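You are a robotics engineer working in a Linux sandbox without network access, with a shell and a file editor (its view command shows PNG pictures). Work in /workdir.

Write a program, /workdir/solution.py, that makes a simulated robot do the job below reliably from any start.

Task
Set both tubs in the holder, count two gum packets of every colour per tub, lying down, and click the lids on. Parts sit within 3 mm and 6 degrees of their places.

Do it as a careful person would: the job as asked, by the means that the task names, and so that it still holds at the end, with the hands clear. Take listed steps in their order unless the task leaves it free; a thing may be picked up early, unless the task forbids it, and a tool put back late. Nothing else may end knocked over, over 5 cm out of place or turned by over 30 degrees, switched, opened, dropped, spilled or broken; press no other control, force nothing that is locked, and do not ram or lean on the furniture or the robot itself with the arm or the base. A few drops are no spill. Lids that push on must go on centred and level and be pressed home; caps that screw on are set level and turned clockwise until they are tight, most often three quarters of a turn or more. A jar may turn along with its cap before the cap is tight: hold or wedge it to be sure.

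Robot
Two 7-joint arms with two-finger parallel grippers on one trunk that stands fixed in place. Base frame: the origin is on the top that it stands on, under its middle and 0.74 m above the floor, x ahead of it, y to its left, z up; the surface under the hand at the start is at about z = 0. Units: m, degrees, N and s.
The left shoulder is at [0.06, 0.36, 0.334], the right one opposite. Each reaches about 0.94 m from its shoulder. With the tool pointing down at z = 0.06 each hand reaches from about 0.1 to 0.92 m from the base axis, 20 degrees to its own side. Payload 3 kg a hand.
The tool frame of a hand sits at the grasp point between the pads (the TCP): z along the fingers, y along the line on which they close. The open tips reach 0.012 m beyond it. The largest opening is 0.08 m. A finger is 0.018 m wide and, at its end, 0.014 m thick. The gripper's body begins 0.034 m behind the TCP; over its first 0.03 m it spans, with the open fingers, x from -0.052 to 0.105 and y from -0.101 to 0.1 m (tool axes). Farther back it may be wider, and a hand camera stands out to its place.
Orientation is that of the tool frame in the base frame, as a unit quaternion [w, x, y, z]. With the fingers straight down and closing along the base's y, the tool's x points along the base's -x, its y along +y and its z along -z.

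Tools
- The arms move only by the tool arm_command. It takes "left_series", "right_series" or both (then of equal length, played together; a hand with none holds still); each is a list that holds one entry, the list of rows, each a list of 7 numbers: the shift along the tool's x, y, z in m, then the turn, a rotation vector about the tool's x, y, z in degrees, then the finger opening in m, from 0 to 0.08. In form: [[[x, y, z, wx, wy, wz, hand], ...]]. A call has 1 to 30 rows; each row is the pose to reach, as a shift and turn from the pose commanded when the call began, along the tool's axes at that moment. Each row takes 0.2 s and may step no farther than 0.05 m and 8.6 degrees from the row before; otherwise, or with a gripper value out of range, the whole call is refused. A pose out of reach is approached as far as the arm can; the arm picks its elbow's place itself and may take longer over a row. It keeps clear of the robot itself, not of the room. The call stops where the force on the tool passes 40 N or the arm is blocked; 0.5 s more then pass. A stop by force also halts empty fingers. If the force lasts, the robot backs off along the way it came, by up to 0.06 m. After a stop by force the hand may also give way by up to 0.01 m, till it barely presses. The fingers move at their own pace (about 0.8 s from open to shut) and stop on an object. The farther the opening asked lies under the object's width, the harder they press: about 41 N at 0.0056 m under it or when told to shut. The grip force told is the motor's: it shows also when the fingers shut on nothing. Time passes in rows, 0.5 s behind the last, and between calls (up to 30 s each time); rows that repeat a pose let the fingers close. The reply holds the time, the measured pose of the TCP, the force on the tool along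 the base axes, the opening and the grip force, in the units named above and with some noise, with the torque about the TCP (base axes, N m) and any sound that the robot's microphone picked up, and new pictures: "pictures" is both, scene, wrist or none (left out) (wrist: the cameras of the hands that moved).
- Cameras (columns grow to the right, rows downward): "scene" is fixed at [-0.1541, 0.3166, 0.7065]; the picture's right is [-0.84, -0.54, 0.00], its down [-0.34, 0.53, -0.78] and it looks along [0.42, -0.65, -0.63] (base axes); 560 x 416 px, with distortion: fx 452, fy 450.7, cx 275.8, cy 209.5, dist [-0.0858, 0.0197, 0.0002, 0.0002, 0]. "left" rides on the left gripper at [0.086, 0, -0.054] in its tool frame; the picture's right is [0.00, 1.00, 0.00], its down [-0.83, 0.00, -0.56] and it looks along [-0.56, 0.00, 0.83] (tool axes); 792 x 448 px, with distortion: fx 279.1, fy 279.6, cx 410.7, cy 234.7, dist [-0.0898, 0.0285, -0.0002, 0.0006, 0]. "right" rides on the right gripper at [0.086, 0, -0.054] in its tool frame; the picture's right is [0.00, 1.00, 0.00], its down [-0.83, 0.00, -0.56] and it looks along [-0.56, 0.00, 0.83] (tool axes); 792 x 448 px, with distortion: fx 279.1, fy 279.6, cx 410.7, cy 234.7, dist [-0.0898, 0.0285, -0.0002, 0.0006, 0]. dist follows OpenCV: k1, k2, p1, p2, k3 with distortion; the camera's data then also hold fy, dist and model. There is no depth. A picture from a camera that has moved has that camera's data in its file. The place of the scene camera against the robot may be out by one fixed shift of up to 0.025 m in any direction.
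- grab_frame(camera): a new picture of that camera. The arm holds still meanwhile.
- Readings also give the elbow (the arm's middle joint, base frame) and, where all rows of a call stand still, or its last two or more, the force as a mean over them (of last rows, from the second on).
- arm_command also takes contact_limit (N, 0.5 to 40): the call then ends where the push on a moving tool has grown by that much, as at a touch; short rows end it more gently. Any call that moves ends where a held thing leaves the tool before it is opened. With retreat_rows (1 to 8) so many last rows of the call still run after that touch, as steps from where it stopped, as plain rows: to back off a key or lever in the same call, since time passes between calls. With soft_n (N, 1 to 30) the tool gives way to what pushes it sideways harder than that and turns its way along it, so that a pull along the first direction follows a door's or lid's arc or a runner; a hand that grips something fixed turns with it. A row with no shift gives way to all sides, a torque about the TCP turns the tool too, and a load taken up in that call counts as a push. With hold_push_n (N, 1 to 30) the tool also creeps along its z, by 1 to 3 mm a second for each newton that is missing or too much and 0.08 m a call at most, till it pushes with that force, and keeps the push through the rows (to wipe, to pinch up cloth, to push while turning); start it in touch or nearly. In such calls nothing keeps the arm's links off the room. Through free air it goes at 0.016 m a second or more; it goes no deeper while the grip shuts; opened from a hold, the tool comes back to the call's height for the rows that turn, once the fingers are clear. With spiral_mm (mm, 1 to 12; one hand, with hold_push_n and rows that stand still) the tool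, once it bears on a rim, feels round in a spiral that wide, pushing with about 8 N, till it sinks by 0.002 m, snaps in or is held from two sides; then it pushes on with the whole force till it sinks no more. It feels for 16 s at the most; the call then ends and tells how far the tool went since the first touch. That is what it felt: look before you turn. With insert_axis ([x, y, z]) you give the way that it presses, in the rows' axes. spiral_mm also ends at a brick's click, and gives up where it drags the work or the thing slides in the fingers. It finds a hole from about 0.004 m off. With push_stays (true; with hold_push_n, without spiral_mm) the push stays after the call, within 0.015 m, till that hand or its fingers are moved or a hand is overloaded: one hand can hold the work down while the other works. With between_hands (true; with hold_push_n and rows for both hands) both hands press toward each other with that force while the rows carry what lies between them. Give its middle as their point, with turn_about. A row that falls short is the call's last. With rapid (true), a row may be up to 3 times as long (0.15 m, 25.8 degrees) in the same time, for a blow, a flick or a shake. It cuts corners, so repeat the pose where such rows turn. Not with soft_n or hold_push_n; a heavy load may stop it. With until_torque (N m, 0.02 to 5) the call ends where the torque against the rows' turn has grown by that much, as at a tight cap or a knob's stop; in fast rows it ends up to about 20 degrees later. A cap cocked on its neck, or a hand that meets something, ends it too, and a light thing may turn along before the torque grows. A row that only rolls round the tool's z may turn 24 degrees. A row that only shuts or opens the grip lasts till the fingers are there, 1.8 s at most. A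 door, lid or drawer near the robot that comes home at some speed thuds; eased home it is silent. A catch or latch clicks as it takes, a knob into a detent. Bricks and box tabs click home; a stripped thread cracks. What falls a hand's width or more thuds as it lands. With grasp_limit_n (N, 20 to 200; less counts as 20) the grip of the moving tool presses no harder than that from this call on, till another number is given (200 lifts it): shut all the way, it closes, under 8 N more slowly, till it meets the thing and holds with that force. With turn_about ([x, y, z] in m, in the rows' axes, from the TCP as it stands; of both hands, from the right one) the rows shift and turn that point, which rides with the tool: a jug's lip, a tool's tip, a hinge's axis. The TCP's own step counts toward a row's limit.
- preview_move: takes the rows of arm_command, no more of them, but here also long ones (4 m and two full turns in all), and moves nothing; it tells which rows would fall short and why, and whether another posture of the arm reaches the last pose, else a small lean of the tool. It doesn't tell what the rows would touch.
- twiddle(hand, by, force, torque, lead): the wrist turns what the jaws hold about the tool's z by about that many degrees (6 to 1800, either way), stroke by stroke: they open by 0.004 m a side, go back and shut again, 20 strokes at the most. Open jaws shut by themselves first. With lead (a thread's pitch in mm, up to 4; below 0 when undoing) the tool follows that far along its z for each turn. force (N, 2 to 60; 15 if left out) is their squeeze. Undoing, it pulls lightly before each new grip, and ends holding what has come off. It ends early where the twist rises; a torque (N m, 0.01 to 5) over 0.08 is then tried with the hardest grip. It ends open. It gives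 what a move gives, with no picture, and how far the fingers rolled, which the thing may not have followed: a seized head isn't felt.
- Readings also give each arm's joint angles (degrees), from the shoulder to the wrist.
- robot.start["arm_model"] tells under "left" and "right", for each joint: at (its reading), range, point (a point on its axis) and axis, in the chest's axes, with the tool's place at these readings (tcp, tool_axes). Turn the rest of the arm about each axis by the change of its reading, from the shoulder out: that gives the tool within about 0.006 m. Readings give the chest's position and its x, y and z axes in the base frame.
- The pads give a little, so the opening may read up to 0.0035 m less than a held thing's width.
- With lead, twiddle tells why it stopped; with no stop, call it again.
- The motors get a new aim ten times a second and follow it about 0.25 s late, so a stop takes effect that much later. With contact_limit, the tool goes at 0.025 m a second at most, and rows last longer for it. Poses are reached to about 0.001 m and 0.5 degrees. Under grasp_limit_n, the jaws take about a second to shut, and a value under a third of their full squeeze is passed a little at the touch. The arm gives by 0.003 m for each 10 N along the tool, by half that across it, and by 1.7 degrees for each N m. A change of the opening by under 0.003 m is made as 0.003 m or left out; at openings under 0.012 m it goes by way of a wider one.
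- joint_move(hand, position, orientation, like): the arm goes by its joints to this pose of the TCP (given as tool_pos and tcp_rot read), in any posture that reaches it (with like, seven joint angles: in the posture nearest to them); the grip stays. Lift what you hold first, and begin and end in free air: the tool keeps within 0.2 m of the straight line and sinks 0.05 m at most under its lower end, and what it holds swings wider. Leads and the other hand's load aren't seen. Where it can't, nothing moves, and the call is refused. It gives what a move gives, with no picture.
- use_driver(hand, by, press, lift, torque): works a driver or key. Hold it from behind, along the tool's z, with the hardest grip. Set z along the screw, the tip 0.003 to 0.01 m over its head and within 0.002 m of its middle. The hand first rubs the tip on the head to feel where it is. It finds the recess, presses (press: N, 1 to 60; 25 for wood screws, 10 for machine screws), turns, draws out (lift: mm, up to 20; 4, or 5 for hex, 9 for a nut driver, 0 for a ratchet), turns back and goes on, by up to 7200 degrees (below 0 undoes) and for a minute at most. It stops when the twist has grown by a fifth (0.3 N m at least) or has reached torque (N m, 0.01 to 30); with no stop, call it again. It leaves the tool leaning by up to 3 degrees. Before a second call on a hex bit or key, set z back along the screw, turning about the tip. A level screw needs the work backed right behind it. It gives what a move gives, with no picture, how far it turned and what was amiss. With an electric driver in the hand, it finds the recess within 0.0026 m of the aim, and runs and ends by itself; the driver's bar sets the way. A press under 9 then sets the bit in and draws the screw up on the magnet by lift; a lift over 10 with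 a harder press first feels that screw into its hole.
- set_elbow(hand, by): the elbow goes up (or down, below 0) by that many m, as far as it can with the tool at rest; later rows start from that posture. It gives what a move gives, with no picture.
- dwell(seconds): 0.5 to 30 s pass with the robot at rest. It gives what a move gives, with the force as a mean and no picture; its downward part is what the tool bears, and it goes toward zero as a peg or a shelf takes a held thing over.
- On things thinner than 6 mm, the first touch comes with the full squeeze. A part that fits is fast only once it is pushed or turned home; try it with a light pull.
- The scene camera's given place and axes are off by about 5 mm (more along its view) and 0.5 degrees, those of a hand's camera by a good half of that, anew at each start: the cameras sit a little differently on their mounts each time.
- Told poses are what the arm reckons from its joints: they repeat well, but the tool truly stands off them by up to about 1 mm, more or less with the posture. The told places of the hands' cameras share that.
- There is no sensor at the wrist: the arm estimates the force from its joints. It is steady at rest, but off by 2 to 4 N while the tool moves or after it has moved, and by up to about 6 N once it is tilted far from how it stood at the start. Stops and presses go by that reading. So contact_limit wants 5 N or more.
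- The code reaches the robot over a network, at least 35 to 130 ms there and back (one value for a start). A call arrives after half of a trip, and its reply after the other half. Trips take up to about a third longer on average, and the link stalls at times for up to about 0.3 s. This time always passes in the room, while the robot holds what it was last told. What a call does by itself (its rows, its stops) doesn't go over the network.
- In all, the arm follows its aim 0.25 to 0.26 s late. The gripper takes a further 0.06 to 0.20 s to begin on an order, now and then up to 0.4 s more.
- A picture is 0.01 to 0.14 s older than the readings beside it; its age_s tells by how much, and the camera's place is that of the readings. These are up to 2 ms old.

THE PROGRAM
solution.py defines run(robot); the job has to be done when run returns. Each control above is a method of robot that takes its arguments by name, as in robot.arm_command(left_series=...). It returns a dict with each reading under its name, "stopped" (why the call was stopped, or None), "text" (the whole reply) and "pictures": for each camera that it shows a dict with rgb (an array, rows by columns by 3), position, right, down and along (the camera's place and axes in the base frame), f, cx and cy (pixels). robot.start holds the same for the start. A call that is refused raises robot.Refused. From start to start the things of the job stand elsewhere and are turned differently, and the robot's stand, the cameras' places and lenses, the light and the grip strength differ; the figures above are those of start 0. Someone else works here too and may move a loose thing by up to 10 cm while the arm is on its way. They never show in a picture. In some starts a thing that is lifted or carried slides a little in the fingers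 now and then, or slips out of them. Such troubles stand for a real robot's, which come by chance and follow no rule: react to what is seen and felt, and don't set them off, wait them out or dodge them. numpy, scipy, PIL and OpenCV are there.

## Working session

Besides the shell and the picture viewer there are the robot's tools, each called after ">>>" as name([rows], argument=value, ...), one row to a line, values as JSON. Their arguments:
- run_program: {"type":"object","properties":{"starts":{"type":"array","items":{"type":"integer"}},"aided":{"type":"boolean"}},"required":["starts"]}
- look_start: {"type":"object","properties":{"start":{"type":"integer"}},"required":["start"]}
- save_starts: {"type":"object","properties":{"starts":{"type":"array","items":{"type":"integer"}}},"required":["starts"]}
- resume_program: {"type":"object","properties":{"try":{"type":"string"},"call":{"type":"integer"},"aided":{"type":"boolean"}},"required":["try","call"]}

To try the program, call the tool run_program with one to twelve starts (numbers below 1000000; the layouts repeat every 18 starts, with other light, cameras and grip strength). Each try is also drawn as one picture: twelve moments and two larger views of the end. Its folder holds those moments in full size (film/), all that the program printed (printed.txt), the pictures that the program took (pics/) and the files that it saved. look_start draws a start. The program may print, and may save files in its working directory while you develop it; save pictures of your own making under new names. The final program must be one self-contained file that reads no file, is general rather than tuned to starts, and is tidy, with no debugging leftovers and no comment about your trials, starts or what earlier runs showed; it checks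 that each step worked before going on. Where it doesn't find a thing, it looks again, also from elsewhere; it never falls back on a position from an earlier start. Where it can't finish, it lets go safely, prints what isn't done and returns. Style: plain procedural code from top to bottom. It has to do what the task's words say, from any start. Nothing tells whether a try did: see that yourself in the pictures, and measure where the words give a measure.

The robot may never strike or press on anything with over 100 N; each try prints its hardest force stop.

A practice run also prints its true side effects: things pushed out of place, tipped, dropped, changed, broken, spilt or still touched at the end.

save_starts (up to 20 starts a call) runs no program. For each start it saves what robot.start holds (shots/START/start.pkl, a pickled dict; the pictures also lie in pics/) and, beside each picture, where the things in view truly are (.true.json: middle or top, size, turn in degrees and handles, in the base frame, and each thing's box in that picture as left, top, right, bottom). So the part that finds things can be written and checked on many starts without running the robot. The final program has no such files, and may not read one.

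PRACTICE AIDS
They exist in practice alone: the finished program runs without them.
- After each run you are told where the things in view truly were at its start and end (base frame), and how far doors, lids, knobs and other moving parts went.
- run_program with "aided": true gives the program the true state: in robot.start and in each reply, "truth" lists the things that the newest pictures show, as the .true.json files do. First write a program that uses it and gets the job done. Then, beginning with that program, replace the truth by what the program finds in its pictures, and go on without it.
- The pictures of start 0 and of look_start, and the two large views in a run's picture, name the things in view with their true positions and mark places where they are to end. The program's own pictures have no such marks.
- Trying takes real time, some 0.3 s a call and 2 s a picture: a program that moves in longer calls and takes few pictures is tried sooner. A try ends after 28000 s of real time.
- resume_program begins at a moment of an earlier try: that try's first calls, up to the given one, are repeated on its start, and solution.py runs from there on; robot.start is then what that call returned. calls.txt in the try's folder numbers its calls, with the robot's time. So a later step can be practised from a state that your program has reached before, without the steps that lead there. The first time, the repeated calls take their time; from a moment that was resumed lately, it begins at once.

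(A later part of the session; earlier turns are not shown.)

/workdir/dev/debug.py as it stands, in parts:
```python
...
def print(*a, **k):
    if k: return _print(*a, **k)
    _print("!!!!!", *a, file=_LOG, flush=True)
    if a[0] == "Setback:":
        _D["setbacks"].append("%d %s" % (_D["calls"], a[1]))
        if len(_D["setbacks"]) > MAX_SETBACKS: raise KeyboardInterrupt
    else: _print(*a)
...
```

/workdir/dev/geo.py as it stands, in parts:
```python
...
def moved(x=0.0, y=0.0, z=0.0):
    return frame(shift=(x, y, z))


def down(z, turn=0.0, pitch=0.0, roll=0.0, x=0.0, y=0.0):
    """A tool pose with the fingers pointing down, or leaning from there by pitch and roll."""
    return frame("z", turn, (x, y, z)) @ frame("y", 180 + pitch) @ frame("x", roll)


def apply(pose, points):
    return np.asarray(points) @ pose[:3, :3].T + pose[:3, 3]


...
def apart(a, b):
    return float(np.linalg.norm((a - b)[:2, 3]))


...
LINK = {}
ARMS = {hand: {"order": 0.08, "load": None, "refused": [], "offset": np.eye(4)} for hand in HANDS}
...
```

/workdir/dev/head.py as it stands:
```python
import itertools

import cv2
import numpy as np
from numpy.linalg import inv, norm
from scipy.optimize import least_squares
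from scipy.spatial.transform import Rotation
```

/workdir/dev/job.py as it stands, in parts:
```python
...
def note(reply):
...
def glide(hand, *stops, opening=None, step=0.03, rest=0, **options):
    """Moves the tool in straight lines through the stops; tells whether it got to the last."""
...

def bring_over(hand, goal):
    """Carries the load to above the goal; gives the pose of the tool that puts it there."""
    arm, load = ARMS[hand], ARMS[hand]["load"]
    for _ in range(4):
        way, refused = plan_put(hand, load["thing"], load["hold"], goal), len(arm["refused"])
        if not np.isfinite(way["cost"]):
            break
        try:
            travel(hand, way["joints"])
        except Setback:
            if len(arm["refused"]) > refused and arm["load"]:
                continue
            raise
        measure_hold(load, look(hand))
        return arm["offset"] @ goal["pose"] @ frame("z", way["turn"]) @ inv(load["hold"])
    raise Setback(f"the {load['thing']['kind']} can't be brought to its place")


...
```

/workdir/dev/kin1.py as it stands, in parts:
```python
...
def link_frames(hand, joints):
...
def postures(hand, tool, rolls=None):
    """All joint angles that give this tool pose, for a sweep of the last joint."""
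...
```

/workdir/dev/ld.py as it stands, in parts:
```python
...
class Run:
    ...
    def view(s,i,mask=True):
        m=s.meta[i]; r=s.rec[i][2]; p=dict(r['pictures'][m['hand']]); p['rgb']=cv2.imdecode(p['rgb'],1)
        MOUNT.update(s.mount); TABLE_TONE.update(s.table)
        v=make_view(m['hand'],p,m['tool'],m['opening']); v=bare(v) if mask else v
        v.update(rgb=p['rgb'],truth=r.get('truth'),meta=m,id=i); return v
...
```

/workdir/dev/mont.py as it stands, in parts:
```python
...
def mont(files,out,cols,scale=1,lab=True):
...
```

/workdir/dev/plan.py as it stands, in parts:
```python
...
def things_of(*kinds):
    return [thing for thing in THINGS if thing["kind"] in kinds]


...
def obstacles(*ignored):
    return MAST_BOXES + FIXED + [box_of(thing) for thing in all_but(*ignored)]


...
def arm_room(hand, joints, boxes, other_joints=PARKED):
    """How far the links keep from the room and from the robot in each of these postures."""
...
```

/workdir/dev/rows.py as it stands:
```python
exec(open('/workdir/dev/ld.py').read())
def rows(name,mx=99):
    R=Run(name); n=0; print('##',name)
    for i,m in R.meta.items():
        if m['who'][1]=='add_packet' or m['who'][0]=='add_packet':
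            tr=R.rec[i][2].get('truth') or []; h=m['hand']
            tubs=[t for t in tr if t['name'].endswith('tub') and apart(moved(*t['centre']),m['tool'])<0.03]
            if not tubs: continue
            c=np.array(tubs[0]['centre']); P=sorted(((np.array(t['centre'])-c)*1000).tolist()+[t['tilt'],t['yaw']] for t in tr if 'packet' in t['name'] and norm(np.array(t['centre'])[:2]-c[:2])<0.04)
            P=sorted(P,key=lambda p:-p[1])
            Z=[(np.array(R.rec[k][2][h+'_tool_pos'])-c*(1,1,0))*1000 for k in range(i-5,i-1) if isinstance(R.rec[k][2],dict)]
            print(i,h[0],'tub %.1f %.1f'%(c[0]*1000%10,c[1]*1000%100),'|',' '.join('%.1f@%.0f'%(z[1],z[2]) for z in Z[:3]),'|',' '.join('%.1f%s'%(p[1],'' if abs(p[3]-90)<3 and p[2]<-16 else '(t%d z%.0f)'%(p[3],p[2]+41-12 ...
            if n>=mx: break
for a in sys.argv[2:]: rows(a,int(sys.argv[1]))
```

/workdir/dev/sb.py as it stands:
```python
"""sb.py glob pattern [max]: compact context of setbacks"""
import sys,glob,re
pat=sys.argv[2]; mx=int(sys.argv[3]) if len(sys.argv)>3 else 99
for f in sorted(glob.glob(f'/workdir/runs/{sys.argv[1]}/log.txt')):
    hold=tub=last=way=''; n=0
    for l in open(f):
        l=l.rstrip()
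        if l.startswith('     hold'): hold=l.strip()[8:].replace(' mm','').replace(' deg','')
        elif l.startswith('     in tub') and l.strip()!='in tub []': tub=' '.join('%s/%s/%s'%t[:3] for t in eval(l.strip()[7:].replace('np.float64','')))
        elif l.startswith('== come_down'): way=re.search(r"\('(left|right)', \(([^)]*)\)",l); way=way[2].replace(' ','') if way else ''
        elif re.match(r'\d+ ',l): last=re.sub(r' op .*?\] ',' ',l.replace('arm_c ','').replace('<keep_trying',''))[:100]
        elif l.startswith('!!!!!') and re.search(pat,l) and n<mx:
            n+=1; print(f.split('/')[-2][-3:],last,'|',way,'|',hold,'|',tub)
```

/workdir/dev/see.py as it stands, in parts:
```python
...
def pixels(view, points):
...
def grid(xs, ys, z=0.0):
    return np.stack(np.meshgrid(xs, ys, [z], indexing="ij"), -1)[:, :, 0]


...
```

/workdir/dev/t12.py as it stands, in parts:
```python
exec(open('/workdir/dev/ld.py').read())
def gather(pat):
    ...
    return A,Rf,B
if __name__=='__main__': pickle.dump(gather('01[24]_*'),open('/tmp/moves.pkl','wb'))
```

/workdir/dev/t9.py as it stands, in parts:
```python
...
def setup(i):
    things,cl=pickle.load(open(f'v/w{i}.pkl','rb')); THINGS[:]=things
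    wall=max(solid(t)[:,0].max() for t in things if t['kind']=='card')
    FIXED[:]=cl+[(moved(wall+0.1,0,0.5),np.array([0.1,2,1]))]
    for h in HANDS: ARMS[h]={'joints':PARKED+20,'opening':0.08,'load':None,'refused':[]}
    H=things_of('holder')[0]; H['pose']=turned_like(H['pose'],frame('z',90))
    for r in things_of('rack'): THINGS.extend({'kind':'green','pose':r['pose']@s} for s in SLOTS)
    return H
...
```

```bash
cd /workdir; cat > /tmp/a.py <<'E'
__name__='x'
exec(open('/workdir/dev/t9.py').read())
I=lambda q:' '.join('%4d'%x for x in np.round(q))
H=setup(0); boxes=obstacles(*things_of('holder','tub','lid','rack','green'))
for y in (-0.278,-0.382,-0.482):
    print('y',y)
    for nm,zs,turn,pitches in (('tub',(0.15,0.06),90,(0,10,-10,20,-20)),('pk',(0.125,0.0475),0,(0,8,-8,14,-14))):
        for pitch in pitches:
            s=''
            for flip in (0,):
              for z in zs:
                T=down(z,turn+flip,pitch,x=0.32,y=y); Q=postures('right',T,np.arange(-208,119,1.)); 
                Q=Q[(Q[:,5]>15)&(Q[:,3]<172.5)]
                if len(Q): Q=Q[arm_room('right',Q,boxes)>0.005]
                if not len(Q): s+=' | none'; continue
                c=(Q[:,4]/80)**2+(Q[:,1]/80)**2+((Q[:,0]/130)**2+(Q[:,2]/80)**2)*0.3; s+=' | '+I(Q[c.argmin()])
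            print('  ',nm,'%3d'%pitch,s)
E
OMP_NUM_THREADS=1 python3 /tmp/a.py
```

```text
y -0.278
   tub   0  |  -36  -61   75  172   71   63 -118 |  109   16  -70  170   73   16 -123
   tub  10  |  -29  -49   71  172   53   49 -102 |  114   21  -71  171   53   15 -100
   tub -10  | none |   97    8  -67  169   82   16 -140
   tub  20  |   20  -22    6  172  -24   41  -45 |    9    2    9  168  -51   25  -22
   tub -20  | none |  -29    3   50  169   84   17 -152
   pk   0  |  -38  -52   79  172   74   54  -29 |   97   18  -58  168   80   15  -39
   pk   8  |  -17  -22   43  172   31   36   -5 |   74    8  -47  170   40   15  -12
   pk  -8  | none |  105   25  -59  166  107   16  -58
   pk  14  |   17  -15   -1  170    6   38   11 |    7    5   10  168    9   20    8
   pk -14  | none |  -68   22   63  166 -122   20  113
y -0.382
   tub   0  | none |   91   16  -73  171   76   16 -147
   tub  10  | none |   97   26  -69  171   75   16 -136
   tub -10  | none |   80    4  -74  172   68   15 -151
   tub  20  | none |   28    1  -35  171  -73   20  -25
   tub -20  |  -62  -43   58  172   65   64 -151 |   39    1  -43  171   64   23 -157
   pk   0  | none |   83   21  -64  169   85   19  -64
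   pk   8  |  -54  -34   66  172   49   44  -37 |   68   10  -58  171   42   15  -33
   pk  -8  | none |   81   21  -60  167  111   16  -87
   pk  14  |   -4  -17    0  172   -2   39   -3 |   -2    4   -3  170   -3   20   -2
   pk -14  | none |   91   29  -67  169  125   24  -95
y -0.482
   tub   0  |  -70  -38   60  172   53   42 -150 |   60   15  -66  168   69   15 -163
   tub  10  |  -75  -61   80  172   71   53 -154 |   72   29  -65  167   84   16 -165
   tub -10  |  -32  -22    5  172   19   36 -133 |   -8    3  -13  169   41   15 -151
   tub  20  | none |   81   42  -62  167   91   18 -159
   tub -20  |  -11  -20  -23  169   14   41 -134 |  -29    4    2  166   43   27 -158
   pk   0  |  -74  -30   65  172   55   34  -61 |   53   19  -57  166   78   16  -80
   pk   8  |  -25  -15    1  172   -6   31  -19 |  -66    8   34  168  -35   15    2
   pk  -8  | none |   52   19  -57  164  103   17 -104
   pk  14  |  -25  -12    1  168   -8   38  -16 |   -9    7  -15  166  -11   21  -13
   pk -14  | none |   43   16  -51  163  119   16 -124
```

```bash
cd /workdir; cp solution.py /tmp/solution_014.py; cat > dev/exp5.py <<'E'

def jm(robot,h,q):
    T=link_frames(h,np.array(q,float))[-1][0]; *v,w=Rotation.from_matrix(T[:3,:3]).as_quat().tolist()
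    try: r=robot.joint_move(hand=h,position=T[:3,3].tolist(),orientation=[w,*v],like=list(map(float,q)))
    except robot.Refused: return False
    note(r); ARMS[h]['aim']=ARMS[h]['tool']; return True
def far(robot,h,q):
    q=np.array(q,float); q0=ARMS[h]['joints']; n=int(abs(q-q0).max()/40)+1
    return all([jm(robot,h,q0+(q-q0)*k/n) for k in range(1,n+1)])
def run(robot):
    LINK['robot']=robot; note(robot.start); L=open('log.txt','w')
    I=lambda q:' '.join('%4d'%x for x in np.round(q))
    parks=[[-106,-17,-4,138,-1,59,-60],[-106,20,0,105,0,55,-60],[-135,10,30,115,5,55,-60],[-160,3,55,120,0,57,-60],[-160,25,55,105,20,60,-60],[-40,-15,-65,120,10,60,-60],[5,-20,-105,115,20,60,-60]]
    def post(x,y,z,turn,j3):
        Q=postures('left',down(z,turn,x=x,y=y),np.arange(-200,115,1.)); Q=Q[(Q[:,5]>15)&(Q[:,1]>0)&(Q[:,0]>0)]
        return Q[abs(Q[:,2]-j3).argmin()]
    for park in parks:
        far(robot,'left',post(0.35,0.0,0.25,0,5))
        ok=far(robot,'right',park); print('park',ok,I(ARMS['right']['joints']),np.round(ARMS['right']['tool'][:3,3],2),file=L,flush=True)
        for x,y,turn in ((0.32,-0.382,90),(0.32,-0.382,0),(0.28,-0.34,0),(0.24,-0.35,0)):
            s=''
            for j3 in (8,30,55):
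                far(robot,'left',post(0.35,-0.15,0.2,turn,5))
                q=post(x,y,0.14,turn,j3)
                if not jm(robot,'left',q): s+=' | refused'; continue
                a=ARMS['left']; top=a['aim']; j0=a['joints'][2]
                r1=glide('left',moved(z=-0.075)@top,step=0.012); j1=a['joints'][2]; w1='' if r1 else ('body' if "robot's body" in robot_text() else 'other')
                r2=glide('left',top); s+=' | %.0f>%.0f>%.0f %s %s'%(j0,j1,a['joints'][2],r1 or w1,r2)
            print('   ',x,y,turn,s,file=L,flush=True)
    print('done')
def robot_text(): return LINK['reply']['text']
E
cat dev/head.py dev/geo.py dev/kin1.py dev/see.py dev/plan.py dev/job.py dev/exp5.py > solution.py; python3 -c "
exec(open('/workdir/solution.py').read())
for p in [[-106,-17,-4,138,-1,59,-60],[-106,20,0,105,0,55,-60],[-135,10,30,115,5,55,-60],[-160,3,55,120,0,57,-60],[-160,25,55,105,20,60,-60],[-40,-15,-65,120,10,60,-60],[5,-20,-105,115,20,60,-60]]:
    f=link_frames('right',np.array(p,float)); print(p,np.round(f[4][0,:3,3],2),np.round(f[-1][0,:3,3],2),np.round(f[-1][0,:3,2],2))
"
```

```text
[-106, -17, -4, 138, -1, 59, -60] [ 0.06 -0.35  0.66] [-0.09 -0.78  0.33] [ 0.01 -0.   -1.  ]
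[-106, 20, 0, 105, 0, 55, -60] [ 0.01 -0.54  0.6 ] [-0.12 -0.97  0.24] [-0. -0. -1.]
[-135, 10, 30, 115, 5, 55, -60] [ 0.   -0.48  0.63] [-0.08 -0.93  0.29] [ 0.15 -0.07 -0.99]
[-160, 3, 55, 120, 0, 57, -60] [ 0.02 -0.45  0.65] [-0.08 -0.9   0.31] [ 0.04 -0.03 -1.  ]
[-160, 25, 55, 105, 20, 60, -60] [-0.08 -0.48  0.6 ] [-0.08 -0.97  0.32] [ 0.57 -0.21 -0.79]
[-40, -15, -65, 120, 10, 60, -60] [-0.02 -0.39  0.65] [-0.06 -0.89  0.39] [ 0.34 -0.21 -0.92]
[5, -20, -105, 115, 20, 60, -60] [-0.06 -0.45  0.62] [-0.   -0.93  0.33] [ 0.58 -0.13 -0.8 ]
```

>>> run_program(starts=[17,114])

```text
start 17: the program ran to its end; ended at 644 s after 417 calls; force stops 27, the hardest at 68 N; side effects: none; picture: runs/015_start17/film.png
truly, at the start (base frame, m): clear gum tub middle [0.22, 0.062, 0.033], turned -141.0 degrees; thick gum packet middle [0.271, -0.216, 0.019], turned 8.0 degrees; thick gum packet middle [0.277, -0.262, 0.019], turned 8.0 degrees; thick gum packet middle [0.251, 0.214, 0.019], turned -11.0 degrees; thick gum packet middle [0.346, 0.289, 0.019], turned -11.0 degrees; thick gum packet middle [0.337, 0.244, 0.019], turned -11.0 degrees; thick gum packet middle [0.328, 0.199, 0.019], turned -11.0 degrees; thick gum packet middle [0.278, 0.35, 0.019], turned -11.0 degrees; thick gum packet middle [0.269, 0.305, 0.019], turned -11.0 degrees; clear gum tub middle [0.42, 0.092, 0.033], turned -95.0 degrees; thick gum packet middle [0.29, -0.353, 0.019], turned 8.0 degrees; thick gum packet middle [0.367, -0.343, 0.019], turned 8.0 degrees; thick gum packet middle [0.349, -0.206, 0.019], turned 8.0 degrees; thick gum packet middle [0.355, -0.252, 0.019], turned 8.0 degrees; thick gum packet middle [0.283, -0.308, 0.019], turned 8.0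 degrees; thick gum packet middle [0.361, -0.297, 0.019], turned 8.0 degrees
truly, at the end (base frame, m): clear gum tub middle [0.219, 0.063, 0.033], turned -140.0 degrees; thick gum packet middle [0.271, -0.216, 0.019], turned 8.0 degrees; thick gum packet middle [0.277, -0.262, 0.019], turned 8.0 degrees; thick gum packet middle [0.346, 0.289, 0.019], turned -11.0 degrees; thick gum packet middle [0.337, 0.244, 0.019], turned -11.0 degrees; thick gum packet middle [0.328, 0.199, 0.019], turned -11.0 degrees; thick gum packet middle [0.278, 0.35, 0.019], turned -11.0 degrees; clear gum tub middle [0.327, -0.042, 0.049], turned 110.0 degrees; thick gum packet middle [0.349, -0.206, 0.019], turned 8.0 degrees; thick gum packet middle [0.355, 0.334, 0.019], turned -11.0 degrees; red tub lid middle [0.555, 0.346, 0.008], turned -3.0 degrees; red tub lid middle [0.42, -0.447, 0.008], turned 131.0 degrees; wooden gum rack middle [0.319, -0.28, 0.007], turned -82.0 degrees
done

start 114: the program ran to its end; ended at 609 s after 413 calls; force stops 22, the hardest at 65 N; side effects: none; picture: runs/015_start114/film.png
truly, at the start (base frame, m): clear gum tub middle [0.441, -0.207, 0.033], turned -133.0 degrees; thick gum packet middle [0.162, -0.574, 0.019], turned 37.0 degrees; thick gum packet middle [0.189, -0.611, 0.019], turned 37.0 degrees; thick gum packet middle [0.143, -0.211, 0.019], turned -25.0 degrees; thick gum packet middle [0.252, -0.161, 0.019], turned -25.0 degrees; thick gum packet middle [0.233, -0.202, 0.019], turned -25.0 degrees; thick gum packet middle [0.213, -0.244, 0.019], turned -25.0 degrees; thick gum packet middle [0.201, -0.086, 0.019], turned -25.0 degrees; thick gum packet middle [0.182, -0.127, 0.019], turned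 -25.0 degrees; clear gum tub middle [0.417, -0.377, 0.033], turned -3.0 degrees; thick gum packet middle [0.244, -0.685, 0.019], turned 37.0 degrees; thick gum packet middle [0.307, -0.638, 0.019], turned 37.0 degrees; thick gum packet middle [0.224, -0.528, 0.019], turned 37.0 degrees; thick gum packet middle [0.252, -0.565, 0.019], turned 37.0 degrees; thick gum packet middle [0.217, -0.648, 0.019], turned 37.0 degrees; thick gum packet middle [0.279, -0.602, 0.019], turned 37.0 degrees
truly, at the end (base frame, m): clear gum tub middle [0.441, -0.207, 0.033], turned -133.0 degrees; thick gum packet middle [0.139, -0.168, 0.019], turned -25.0 degrees; thick gum packet middle [0.248, -0.117, 0.019], turned -25.0 degrees; thick gum packet middle [0.23, -0.159, 0.019], turned -25.0 degrees; thick gum packet middle [0.207, -0.2, 0.019], turned -25.0 degrees; thick gum packet middle [0.196, -0.042, 0.019], turned -25.0 degrees; thick gum packet middle [0.178, -0.084, 0.019], turned -25.0 degrees; clear gum tub middle [0.417, -0.377, 0.033], turned -3.0 degrees; thick gum packet middle [0.244, -0.685, 0.019], turned 37.0 degrees; thick gum packet middle [0.307, -0.638, 0.019], turned 37.0 degrees; thick gum packet middle [0.252, -0.565, 0.019], turned 37.0 degrees; thick gum packet middle [0.279, -0.602, 0.019], turned 37.0 degrees; thick gum packet middle [0.158, -0.126, 0.019], turned -24.0 degrees; thick gum packet middle [0.267, -0.075, 0.019], turned -24.0 degrees; red tub lid middle [0.355, -0.084, 0.008], turned -164.0 degrees; red tub lid middle [0.566, -0.669, 0.008], turned 15.0 degrees
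done
```

```bash
cd /workdir; cat runs/015_start17/log.txt runs/015_start114/log.txt; head -20 runs/015_start17/calls.txt | cut -c1-200; grep -i -m5 "stop" runs/015_start17/calls.txt | cut -c1-250
```

```text
park True -102  -17   -7  138   -2   59  -59 [-0.09 -0.78  0.33]
    0.32 -0.382 90  | refused | refused | refused
    0.32 -0.382 0  | refused | refused | refused
    0.28 -0.34 0  | refused | refused | 53>48>53 True True
    0.24 -0.35 0  | refused | refused | refused
park True -104   20   -2  105    1   55  -60 [-0.12 -0.97  0.24]
    0.32 -0.382 90  | refused | refused | 52>49>50 True True
    0.32 -0.382 0  | refused | refused | 51>47>48 True True
    0.28 -0.34 0  | refused | 29>26>28 True True | 53>48>52 True True
    0.24 -0.35 0  | refused | refused | refused
park True -130   10   25  115    6   55  -61 [-0.08 -0.93  0.29]
    0.32 -0.382 90  | 9>10>11 True True | 30>28>30 True True | 52>49>50 True True
    0.32 -0.382 0  | 6>6>6 True True | 29>26>27 True True | 50>47>50 True True
    0.28 -0.34 0  | 8>8>8 True True | 29>26>28 True True | 53>48>52 True True
    0.24 -0.35 0  | refused | 31>29>30 body True | 57>54>57 body True
park True -151    2   46  120    1   57  -61 [-0.08 -0.9   0.31]
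    0.32 -0.382 90  | 10>10>12 True True | 30>28>30 True True | 52>49>51 True True
    0.32 -0.382 0  | 8>7>7 True True | 29>27>28 True True | 50>47>48 True True
    0.28 -0.34 0  | 8>8>8 True True | 29>26>28 True True | 53>48>52 True True
    0.24 -0.35 0  | refused | 30>29>30 body True | 57>54>56 body True
park True -157   24   51  105   22   61  -61 [-0.08 -0.97  0.32]
    0.32 -0.382 90  | 10>10>11 True True | 30>28>30 True True | 52>48>50 True True
    0.32 -0.382 0  | 7>6>6 True True | 29>26>27 True True | 50>47>51 True True
    0.28 -0.34 0  | 8>8>8 True True | 29>26>28 True True | 53>48>53 True True
    0.24 -0.35 0  | refused | 31>29>30 body True | 57>54>55 body True
park False  -97   -2   -9  115   15   61  -61 [-0.06 -0.92  0.39]
    0.32 -0.382 90  | refused | refused | refused
    0.32 -0.382 0  | refused | refused | refused
    0.28 -0.34 0  | refused | refused | 53>48>52 True True
    0.24 -0.35 0  | refused | refused | refused
park True    3  -22 -103  115   18   59  -59 [-0.   -0.93  0.33]
    0.32 -0.382 90  | 9>10>11 True True | 30>28>30 True True | 51>48>50 True True
    0.32 -0.382 0  | 7>6>6 True True | 29>27>28 True True | 50>47>50 True True
    0.28 -0.34 0  | 9>8>9 True True | 29>26>28 True True | 53>48>52 True True
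    0.24 -0.35 0  | refused | refused | 56>54>56 body True
park True -102  -17   -8  138   -2   59  -59 [-0.09 -0.78  0.33]
    0.32 -0.382 90  | refused | refused | refused
    0.32 -0.382 0  | refused | refused | refused
    0.28 -0.34 0  | refused | refused | 53>48>52 True True
    0.24 -0.35 0  | refused | refused | refused
park True -104   20   -2  105    1   55  -60 [-0.11 -0.97  0.24]
    0.32 -0.382 90  | refused | refused | 52>49>51 True True
    0.32 -0.382 0  | refused | refused | 51>47>48 True True
    0.28 -0.34 0  | refused | 29>26>28 True True | 53>48>52 True True
    0.24 -0.35 0  | refused | refused | refused
park True -131   10   26  115    6   55  -61 [-0.08 -0.93  0.29]
    0.32 -0.382 90  | -32>-30>-31 other True | 30>28>30 True True | 52>48>50 True True
    0.32 -0.382 0  | 7>7>7 True True | 29>27>28 True True | 50>47>48 True True
    0.28 -0.34 0  | 9>8>9 True True | 29>26>28 True True | 53>48>53 True True
    0.24 -0.35 0  | refused | 28>27>28 body True | 56>54>56 body True
park True -154    3   49  120    0   57  -60 [-0.08 -0.9   0.31]
    0.32 -0.382 90  | 10>10>11 True True | 31>29>31 True True | 52>49>50 True True
    0.32 -0.382 0  | 7>6>7 True True | 29>26>27 True True | 50>46>51 True True
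    0.28 -0.34 0  | 8>8>8 True True | 29>26>28 True True | 53>49>52 True True
    0.24 -0.35 0  | refused | 28>27>28 body True | 57>54>55 body True
park True -157   23   51  105   23   61  -62 [-0.08 -0.97  0.32]
    0.32 -0.382 90  | 9>9>11 True True | 30>29>30 True True | 52>49>50 True True
    0.32 -0.382 0  | 7>7>7 True True | 29>26>27 True True | 50>47>48 True True
    0.28 -0.34 0  | 9>8>9 True True | 29>26>28 True True | 53>48>52 True True
    0.24 -0.35 0  | refused | 28>27>28 body True | 56>54>55 body True
park True  -40  -15  -65  120   10   60  -60 [-0.06 -0.89  0.39]
    0.32 -0.382 90  | refused | refused | 52>49>51 True True
    0.32 -0.382 0  | refused | refused | 50>47>48 True True
    0.28 -0.34 0  | refused | refused | refused
    0.24 -0.35 0  | refused | refused | refused
park True    4  -22 -103  115   18   59  -58 [-0.   -0.93  0.33]
    0.32 -0.382 90  | 9>9>11 True True | 30>29>30 True True | 52>49>51 True True
    0.32 -0.382 0  | 6>6>6 True True | 28>26>27 True True | 50>47>48 True True
    0.28 -0.34 0  | 8>8>8 True True | 29>26>28 True True | 53>48>52 True True
    0.24 -0.35 0  | refused | refused | 56>54>55 body True
1 1.7 s joint_move
2 3.4 s joint_move
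3 5.2 s joint_move
4 6.9 s joint_move
5 8.6 s joint_move
6 11.1 s joint_move
7 13.3 s joint_move
8 15.1 s joint_move
9 17.4 s joint_move
10 19.1 s joint_move
11 20.7 s joint_move
12 22.0 s joint_move
13 23.4 s joint_move
14 24.7 s joint_move
15 26.1 s joint_move
16 27.5 s joint_move
17 28.9 s joint_move
18 31.6 s joint_move
19 32.6 s joint_move
20 34.4 s joint_move
```

View /workdir/runs/015_start17/film.png

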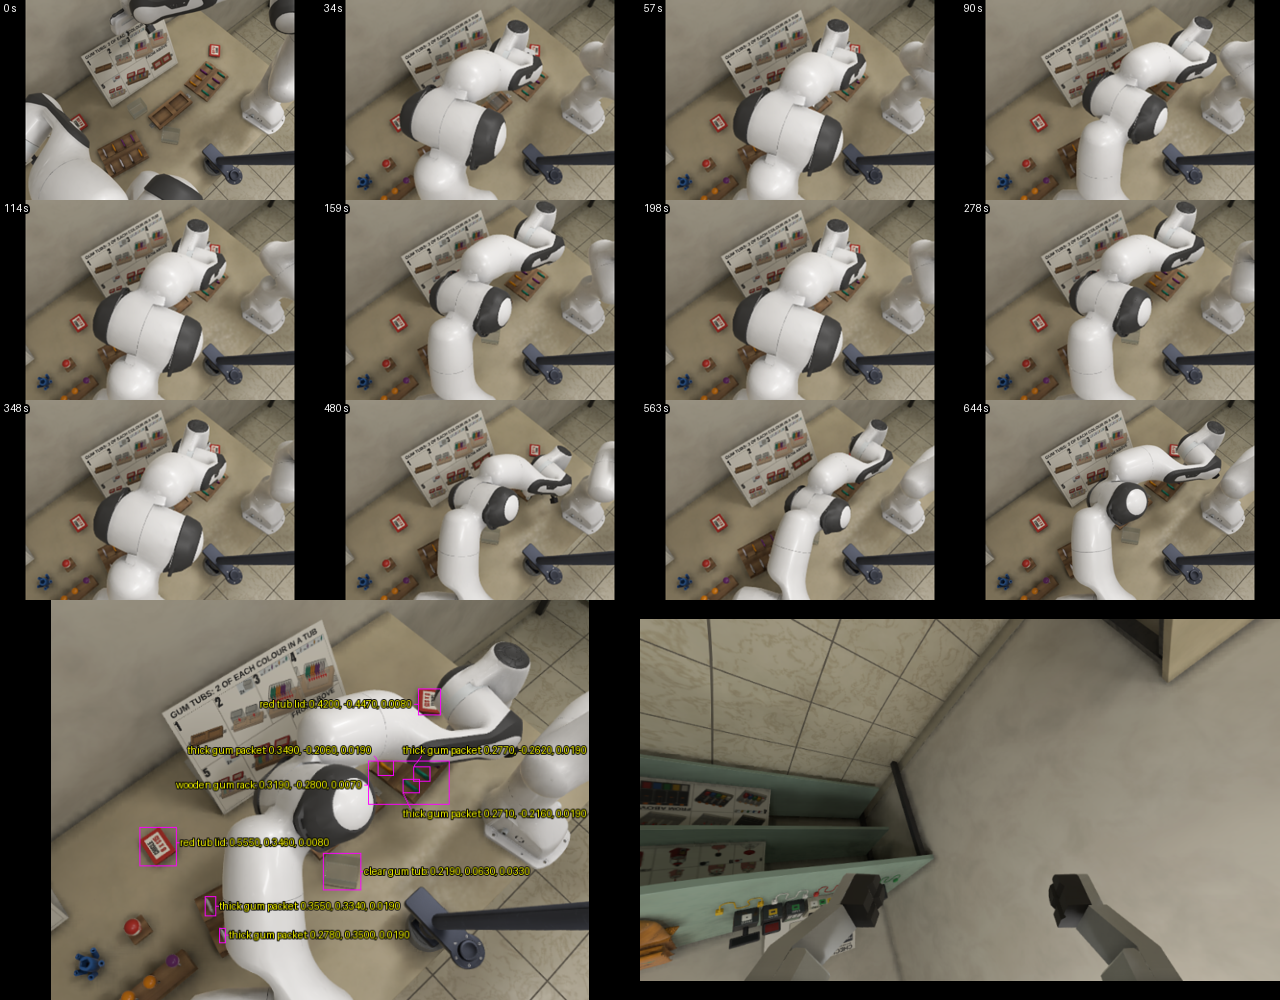

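```bash
cd /workdir; for d in runs/01[234]_*; do echo -n "$(basename $d): "; grep '^!!!!! Setback' $d/log.txt | sed 's/!!!!! Setback: //' | sed -E 's/(green|orange|purple|white)/pk/; s/(left|right) //' | sort | uniq -c | sort -rn | awk '{c=$1; $1=""; printf "%s%s;", c, $0}'; echo; done | cut -c1-330; python3 dev/sb.py '01[234]*' 'is not in the|missed' | cut -c1-220
```

```text
012_start11: 7 the arm refuses the way;
012_start19: 4 the arm refuses the way;3 the hand was held up;
012_start2: 5 the arm refuses the way;2 a pk is not where it was;
012_start22: 3 the hand was held up;3 the arm refuses the way;1 a tub has been moved;
012_start26: 7 the arm refuses the way;
012_start5: 4 the arm refuses the way;2 a tub is not where it was;1 the tub does not go into its pocket;
013_start11: 
013_start26: 
014_start108: 9 the pk can't be brought to its place;2 the hand was held up;2 a pk is not where it was;1 the arm has no clear way;1 a pk has been moved;
014_start109: 6 the hand was held up;4 a lid is not where it was;2 the arm refuses the way;1 the tub does not go into its pocket;1 the lid did not click;1 a lid is lost;
014_start110: 8 the arm refuses the way;3 the hand was held up;3 a pk is not where it was;1 the tub does not go into its pocket;
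014_start111: 12 the hand was held up;2 the arm refuses the way;1 the tub does not go into its pocket;
014_start112: 6 no pk can be reached;3 the hand was held up;1 the tub is not in the hand;1 a pk has been moved;
014_start113: 3 the hand was held up;2 the arm refuses the way;
014_start114: 5 the hand was held up;4 the pk can't be brought to its place;2 a pk is not where it was;2 a lid is not where it was;1 the tub does not go into its pocket;1 a lid has been moved;
014_start115: 5 the pk can't be brought to its place;3 the hand was held up;2 the tub does not go into its pocket;1 the arm has no clear way;
014_start116: 12 the hand was held up;3 the pk can't be brought to its place;
014_start117: 2 the pk can't be brought to its place;2 the arm refuses the way;1 the hand was held up;
014_start118: 11 the hand was held up;4 the arm refuses the way;
014_start119: 8 the arm refuses the way;1 the tub does not go into its pocket;
112 86 t171 hop<travel joint r [0.4614, 0.263, 0.2254] F [-1.4, -1.5, -1.7] like-off 130 STOP stopped (r | 0.026,270,0,0,-0.0375,0 | [-0.4 1.4 0.7 0.2 tilt 0] | 
```

```bash
cd /workdir; dev/lg 014_start112 80 100 230; echo; grep -n "40 N\|passe" runs/014_start109/log.txt | cut -c1-250 | head -5; grep -h "     hold" runs/014_*/log.txt | python3 -c "
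import sys,re,numpy as np
E=[[float(x) for x in re.findall(r'-?\d+\.?\d*',l)[:5]] for l in sys.stdin if 'err' in l and 'None' not in l]
E=np.array(E); print(len(E)); big=E[(abs(E[:,:3]).max(1)>3)|(abs(E[:,3])>4)]; print(big[:40])"
```

```text
80 t160 snap<come_down r [0.5527, 0.2402, 0.0912] F [-1.1, -0.9, -0.7] op 0.0263 [57, 61, -12, 60, 12, 60, 108]   
     refit tub True [0.73] (0.5870 0.2576 0.0000 y28.1) moved 0.6 err[-1.0 0.6 0.0 mm 0.1 deg tilt 0] 0.0s
81 t162 take<shift r [0.5548, 0.2399, 0.056] F [-0.3, -1.0, -0.9] op 0.0263 [57, 65, -11, 58, 12, 58, 108]   
82 t163 take<shift r [0.5548, 0.2399, 0.056] F [-0.2, -0.8, -0.7] op 0.0025 [57, 65, -11, 58, 12, 58, 108]   
83 t164 take<shift r [0.5548, 0.2395, 0.0682] F [-1.1, -0.4, -2.8] op 0.0025 [57, 63, -11, 58, 12, 59, 108]   
84 t166 rise<take r [0.5547, 0.2395, 0.1398] F [-1.7, -3.3, -2.2] op 0.0025 [58, 57, -12, 60, 11, 64, 108]   
85 t169 hop<travel joint r [0.455, 0.2592, 0.2335] F [0.9, 0.5, -2.4] op 0.0025 [55, 40, 3, 75, -2, 66, -23] like-off 2  
86 t171 hop<travel joint r [0.4614, 0.263, 0.2254] F [-1.4, -1.5, -1.7] op 0.0 [54, 42, 4, 72, -3, 67, -38] like-off 130 STOP stopped (right hand): the held thing left the tool; the commanded pose is now the measured one {'heard':
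!!!!! Setback: the tub is not in the right hand
===== recover
===== seat_tub
===== find_again
87 t174 hop<travel joint r [0.4812, 0.2636, 0.1996] F [-0.3, -2.5, -0.2] op 0.0 [47, 46, 13, 70, -11, 65, -119] like-off 2  
88 t176 snap<views_from r [0.4812, 0.2636, 0.1996] F [-0.3, -2.5, -0.2] op 0.0801 [47, 46, 13, 70, -11, 65, -119]   
89 t181 hop<travel joint r [0.4414, 0.2631, 0.1997] F [-0.4, -1.0, -1.3] op 0.0801 [51, 40, 10, 79, -7, 61, 62] like-off 2  
90 t182 snap<views_from r [0.4413, 0.2632, 0.1995] F [-0.3, -1.0, -1.4] op 0.0801 [51, 40, 10, 79, -7, 61, 62]   
91 t184 hop<travel joint r [0.4613, 0.2432, 0.2001] F [0.2, 0.3, -2.6] op 0.0801 [48, 39, 11, 81, -8, 60, -29] like-off 2  
92 t185 snap<views_from r [0.4612, 0.2433, 0.1999] F [-0.1, 0.3, -2.6] op 0.0801 [48, 39, 11, 81, -8, 60, -29]   
93 t189 hop<travel joint r [0.4378, 0.2586, 0.1999] F [-0.5, -0.1, 0.2] op 0.0801 [48, 40, 14, 81, -10, 60, -116] like-off 2  
94 t190 snap<views_from r [0.4377, 0.2587, 0.1998] F [-0.5, -0.3, 0.2] op 0.0801 [48, 40, 14, 81, -10, 60, -116]   
     refit tub True [0.75] (0.4150 0.2584 0.0000 y3.8) moved 2.6 err[-4.0 0.4 0.0 mm 0.8 deg tilt 0] 0.0s
== come_down ('tub', '(0.4150 0.2584 0.0000 y3.8)', ('right', (0.08, 180, 0, 0, 0, 0.0), 0), (0.3), 'None')
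95 t191 hop<travel joint r [0.4149, 0.2584, 0.1409] F [-0.9, -0.2, -0.4] op 0.0801 [52, 42, 10, 86, -8, 53, -119] like-off 2  
96 t192 snap<come_down r [0.4152, 0.2585, 0.1395] F [-0.3, -0.8, 0.9] op 0.0801 [52, 42, 10, 86, -8, 53, -119]   
     refit tub True [0.84] (0.4181 0.2590 0.0000 y3.5) moved 3.1 err[-0.9 1.0 0.0 mm 0.5 deg tilt 0] 0.0s
97 t194 come_down<take r [0.4181, 0.2589, 0.0867] F [-1.4, -1.1, -0.1] op 0.0801 [52, 47, 10, 85, -9, 48, -119]   
98 t194 snap<come_down r [0.4179, 0.2589, 0.0867] F [-1.3, -0.9, 0.0] op 0.0801 [52, 47, 10, 85, -9, 48, -119]   
     refit tub True [0.86] (0.4179 0.2588 0.0000 y3.6) moved 0.3 err[-1.1 0.8 0.0 mm 0.6 deg tilt 0] 0.0s
99 t197 take<fetch r [0.4179, 0.2589, 0.052] F [-1.9, 0.3, 1.2] op 0.0801 [52, 51, 9, 84, -10, 46, -118]   
100 t198 take<fetch r [0.4178, 0.2589, 0.0519] F [-1.8, 0.3, 1.2] op 0.0577 [52, 51, 9, 84, -10, 46, -118]   

903:624 t1124 shift<fetch arm_c l [0.4278, 0.378, 0.0273] F [-0.4, 0.3, 2.3] op 0.0204 [5, 17, -4, 159, 16, 4, 80]  STOP stopped in row 4 (left hand): the force on the tool passed its limit at 40 N (the readings are from after the  {'stops so far': '
904:625 t1126 rise<shift arm_c l [0.4281, 0.3781, 0.1395] F [-0.4, 1.4, 0.0] op 0.0204 [14, -8, -18, 162, -6, 26, 96]   {'stops so far': '1, the hardest at 40 N'}
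905:626 t1127 snap<shift arm_c l [0.4282, 0.3781, 0.1396] F [-0.4, 1.4, 0.0] op 0.0204 [14, -8, -18, 162, -6, 26, 96]   {'stops so far': '1, the hardest at 40 N'}
908:627 t1129 hop<travel joint l [0.4227, 0.3775, 0.1395] F [-0.4, 0.1, -0.4] op 0.0204 [12, -8, -16, 163, -5, 25, 56] like-off 3  {'stops so far': '1, the hardest at 40 N'}
909:628 t1130 snap<come_down arm_c l [0.4227, 0.3775, 0.1395] F [-0.4, 0.1, -0.4] op 0.0799 [12, -8, -16, 163, -6, 25, 56]   {'stops so far': '1, the hardest at 40 N'}
278
[[-9.000e-01 -5.400e+00  8.600e+01 -1.000e-01  9.000e+01]
 [ 3.100e+00  8.000e-01 -2.000e-01  0.000e+00  9.100e+01]
 [ 3.300e+00 -7.200e+00  8.610e+01  0.000e+00  9.000e+01]
 [ 3.700e+00  1.000e-01 -1.000e+00 -2.000e-01  9.100e+01]
 [ 1.600e+00 -5.200e+00  8.610e+01 -1.000e-01  9.000e+01]
 [-3.100e+00 -1.000e-01 -2.000e-01  3.000e-01  0.000e+00]
 [ 3.000e-01 -3.100e+00  5.000e-01  2.000e-01  0.000e+00]
 [-1.300e+00 -3.500e+00  8.620e+01  3.000e-01  9.000e+01]
 [-2.000e-01 -1.280e+01  8.610e+01  2.000e-01  9.000e+01]
 [ 8.000e-01 -3.500e+00  5.000e-01 -2.000e-01  0.000e+00]
 [-5.100e+00 -1.000e-01  1.000e-01  1.000e-01  0.000e+00]
 [ 6.700e+00 -1.060e+01  8.570e+01  9.000e-01  9.000e+01]
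 [ 6.700e+00 -1.890e+01  8.600e+01  9.000e-01  9.000e+01]
 [-1.198e+02 -3.390e+01  1.013e+02  1.300e+00  9.000e+01]
 [ 7.100e+00 -1.860e+01  8.600e+01  5.000e-01  9.000e+01]
 [-1.201e+02 -3.530e+01  1.009e+02  1.300e+00  9.000e+01]
 [ 7.000e+00 -2.000e+01  8.620e+01  4.000e-01  9.000e+01]
 [-1.179e+02 -4.270e+01  1.010e+02  1.100e+00  9.000e+01]
 [ 6.600e+00 -1.990e+01  8.560e+01  9.000e-01  9.000e+01]
 [-1.177e+02 -4.390e+01  1.011e+02  1.100e+00  9.000e+01]
 [ 6.400e+00 -1.950e+01  8.590e+01  9.000e-01  9.000e+01]
 [-1.180e+02 -4.430e+01  1.011e+02  8.000e-01  9.000e+01]
 [ 6.000e+00 -2.050e+01  8.590e+01  5.000e-01  9.000e+01]
 [-1.179e+02 -4.440e+01  1.011e+02  1.100e+00  9.000e+01]
 [ 4.500e+00 -7.000e-01  0.000e+00  4.000e-01  8.900e+01]
 [-3.100e+00 -6.000e-01  1.000e-01 -1.000e-01  9.000e+01]
 [ 4.200e+00 -3.000e-01  2.000e-01 -5.000e-01  9.000e+01]
 [-4.300e+00  0.000e+00  4.000e-01 -1.000e-01  9.100e+01]
 [ 6.200e+00 -6.000e-01  2.000e-01  7.000e-01  9.000e+01]
 [-4.000e-01  4.000e-01  3.100e+00  3.000e-01  9.000e+01]
 [-1.800e+00 -3.900e+00  8.640e+01  0.000e+00  9.000e+01]
 [-1.209e+02 -2.710e+01  1.008e+02  4.480e+01  9.000e+01]
 [ 7.000e-01 -5.900e+00  8.650e+01  2.000e-01  9.000e+01]
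 [-9.000e-01  1.000e-01  3.500e+00  3.000e-01  9.000e+01]
 [-1.600e+00 -7.000e+00  8.580e+01 -1.000e-01  9.000e+01]
 [-1.200e+00 -1.230e+01  8.590e+01 -3.000e-01  9.000e+01]
 [-3.300e+00 -5.600e+00  8.580e+01  1.200e+00  9.000e+01]
 [-4.400e+00  7.600e+00  8.620e+01  1.000e+00  9.000e+01]
 [-4.100e+00 -6.400e+00  8.560e+01  0.000e+00  9.000e+01]
 [ 1.151e+02 -7.270e+01  1.046e+02  2.100e+01  9.000e+01]]
```

```bash
cd /workdir; OMP_NUM_THREADS=1 python3 dev/rows.py 16 014_start113 014_start114 014_start119 | cut -c1-170
```

```text
## 014_start113
103 l tub 0.0 19.0 | 6.4@68 6.0@48 5.1@54 | 6.0 | x 0
129 l tub 0.0 19.0 | -4.4@68 6.3@47 5.0@53 | 16.0 7.0 | x 0 0
146 l tub 0.0 19.0 | -3.9@68 6.5@48 5.7@54 | 23.0 15.0 6.0 | x 0 0 0
169 r tub 0.0 17.0 | -2.7@67 -5.2@48 -4.7@53 | 30.0 22.0 14.0 | x 0 0 0
186 r tub 0.0 17.0 | 4.9@67 -6.1@48 -5.2@54 | 30.0 22.0 14.0 | x 0 0 0
203 r tub 0.0 17.0 | 5.7@67 -5.5@47 -4.5@53 | 30.0 22.0 14.0 -5.0 | x 0 0 0 0
220 r tub 0.0 18.0 | 4.2@68 5.8@48 5.7@54 | 31.0 23.0 15.0 7.0 -13.0 | x 0 0 0 -1 0
237 r tub 0.0 17.0 | -2.4@67 -3.2@47 -3.1@53 | 31.0 23.0 15.0 7.0 -4.0 -13.0 | x 0 0 1 -1 0 0
259 l tub 1.0 23.0 | 5.6@67 5.9@48 5.4@54 | 6.0 | x 0
292 l tub 1.0 23.0 | -4.5@68 6.5@48 5.9@53 | 16.0 8.0 | x 0 -1
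309 l tub 1.0 23.0 | -4.9@67 6.0@47 5.6@53 | 23.0 15.0 6.0 | x 0 -1 -2
331 r tub 1.0 21.0 | -3.2@67 -6.0@47 -5.3@53 | 29.0 21.0 13.0 -6.0 | x 0 -1 -2 -2
376 r tub 1.0 21.0 | 4.8@68 -6.0@48 -5.1@54 | 30.0 22.0 14.0 -6.0 -15.0 | x 0 -1 -2 -1 -2
426 l tub 1.0 21.0 | 5.9@68 -5.4@48 -4.4@54 | 31.0 22.0 14.0 -4.0 -13.0 -21.0 | x 0 -1 -2 1 -1 -2
447 r tub 0.0 23.0 | 3.6@67 5.6@47 5.7@53 | 30.0 22.0 14.0 3.0 -15.0 -23.0 -31.0 | x 1 -1 -1 -2 2 0 -1
497 l tub 0.0 22.0 | -2.9@68 -3.0@47 -2.6@53 | 32.0 24.0 16.0 0.0(t0 z4) -2.0(t90 z18) -16.0 -24.0 -32.0 | x 1 -1 -1 -2 1 1 0 0
## 014_start114
193 l tub 1.0 23.0 | 6.7@68 6.7@47 6.3@53 | 7.0 | x 2
224 r tub 1.0 23.0 | -4.8@67 5.8@47 4.4@53 | 13.0 5.0 | x 2 -1
247 l tub 1.0 23.0 | -4.0@67 6.9@48 5.9@53 | 23.0 15.0 6.0 | x 2 -1 1
264 l tub 1.0 23.0 | -3.8@68 -6.7@48 -6.1@54 | 31.0 23.0 15.0 | x 2 -1 2
281 l tub 1.0 22.0 | 5.4@68 -5.2@47 -4.7@53 | 31.0 23.0 15.0 -5.0 -14.0 | x 2 -1 2 3 2
298 l tub 1.0 22.0 | 5.4@67 -5.8@47 -5.0@53 | 31.0 23.0 15.0 -5.0 -14.0 | x 2 -1 2 2 3
321 r tub 1.0 23.0 | 3.1@68 5.0@47 4.9@54 | 31.0 23.0 15.0 6.0 -14.0 -22.0 | x 2 -1 2 -1 2 3
344 l tub 1.0 23.0 | -3.4@67 -3.3@47 -3.5@53 | 31.0 23.0 15.0 6.0 -4.0 -14.0 -22.0 | x 2 -1 2 -1 3 2 3
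391 r tub 1.0 19.0 | 5.6@68 5.6@48 4.4@54 | 4.0 | x 2
410 r tub 1.0 19.0 | -5.1@68 6.6@48 5.5@53 | 13.0 5.0 | x 2 -2
427 r tub 0.0 19.0 | -5.0@68 5.5@47 4.9@54 | 22.0 14.0 4.0 | x 2 -1 1
513 l tub 1.0 18.0 | -2.8@67 -5.8@47 -4.6@53 | 30.0 22.0 14.0 -6.0 | x 2 -1 0 3
535 l tub 1.0 17.0 | 5.7@67 -4.4@47 -4.5@53 | 31.0 23.0 15.0 -14.0 | x 1 -1 0 2
594 r tub 0.0 17.0 | 5.2@67 -5.8@47 -5.5@53 | 30.0 22.0 14.0 -5.0 -23.0 | x 2 -1 1 -2 3
678 l tub 1.0 19.0 | 4.1@67 6.3@48 5.9@54 | 31.0 23.0 15.0 6.0 -12.0 -28.0 | x 1 -2 0 -1 -3 2
770 r tub 1.0 18.0 | -3.9@68 -4.1@48 -4.3@53 | 31.0 23.0 15.0 6.0 -4.0 -13.0 -29.0 | x 2 -1 0 -1 -2 -2 2
## 014_start119
131 l tub 1.0 18.0 | 5.8@67 5.5@47 5.2@54 | 5.0 | x 0
148 l tub 1.0 18.0 | -4.7@68 6.3@48 5.0@54 | 16.0 6.0 | x 0 0
165 l tub 1.0 19.0 | -5.4@68 5.2@48 3.9@54 | 22.0 14.0 5.0 | x 0 0 -1
188 r tub 1.0 18.0 | -4.0@67 -6.4@48 -6.4@54 | 29.0 21.0 13.0 | x 0 0 -2
205 r tub 1.0 18.0 | 4.0@67 -7.2@48 -6.0@54 | 29.0 21.0 13.0 | x 0 0 -2
222 r tub 0.0 18.0 | 4.1@68 -6.9@48 -6.1@54 | 29.0 21.0 13.0 -6.0 | x 1 0 -1 -1
239 r tub 0.0 19.0 | 3.4@68 5.0@47 5.6@54 | 31.0 23.0 15.0 7.0 -13.0 | x 1 0 -1 -2 -2
256 r tub 0.0 18.0 | -4.0@67 -3.9@47 -3.9@53 | 32.0 24.0 16.0 7.0 -4.0 -13.0 | x 1 0 -1 -2 -1 -2
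290 l tub 1.0 23.0 | 5.6@67 5.2@48 5.4@53 | 5.0 | x 2
326 l tub 1.0 23.0 | -5.9@68 5.2@47 4.1@53 | 14.0 5.0 | x 2 0
347 r tub 1.0 23.0 | -4.7@67 6.4@47 5.6@53 | 23.0 15.0 6.0 | x 2 0 -2
364 r tub 1.0 21.0 | -2.6@68 -5.9@48 -4.6@53 | 30.0 22.0 14.0 -5.0 | x 2 0 -1 -1
386 l tub 1.0 21.0 | 5.0@68 -6.3@47 -5.6@53 | 30.0 22.0 14.0 -5.0 -14.0 | x 2 0 -1 2 -1
408 r tub 1.0 21.0 | 5.5@68 -4.9@47 -4.3@53 | 31.0 23.0 15.0 -4.0 -12.0 -20.0 | x 2 0 -1 -1 2 -1
435 l tub 1.0 22.0 | 4.0@68 5.9@48 5.7@53 | 32.0 23.0 15.0 7.0 -13.0 -21.0 -29.0 | x 1 0 -1 0 -1 2 -1
```

```bash
cd /workdir; cat > dev/t13.py <<'E'
exec(open('/workdir/dev/ld.py').read())
def cases(names):
    for name in names:
        R=Run(name)
        for i,m in R.meta.items():
            if 'bring_over' in m['who'] and 'add_packet' in m['who'] and m['load']:
                tubs=[t for t in m['things'] if t['kind']=='tub' and t['pose'] is not None and apart(t['pose'],m['tool'])<0.03]
                if tubs: yield R,i,m,tubs[0]
if __name__=='__main__':
    ims=[]
    for R,i,m,tub in cases(['014_start113','014_start114','014_start119','014_start109','014_start116']):
        if len(tub['packets']) not in (2,4,7): continue
        v=R.view(i); g=grid(np.arange(-0.045,0.045,0.0005),np.arange(-0.04,0.04,0.0005),0.022)
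        at=pixels(v,apply(tub['pose'],g)).astype(np.float32); im=cv2.remap(v['rgb'][:,:,::-1],at[...,0],at[...,1],cv2.INTER_CUBIC)
        im=np.ascontiguousarray(np.clip(im*1.5,0,255).astype(np.uint8).transpose(1,0,2)); cv2.putText(im,f'{R.dir[-3:]} {i} n{len(tub["packets"])}',(2,10),0,0.35,(0,255,255)); ims.append(im)
    mont(ims[:35],'v/a.png',7)
E
OMP_NUM_THREADS=1 python3 dev/t13.py
```

```text
(no output)
```

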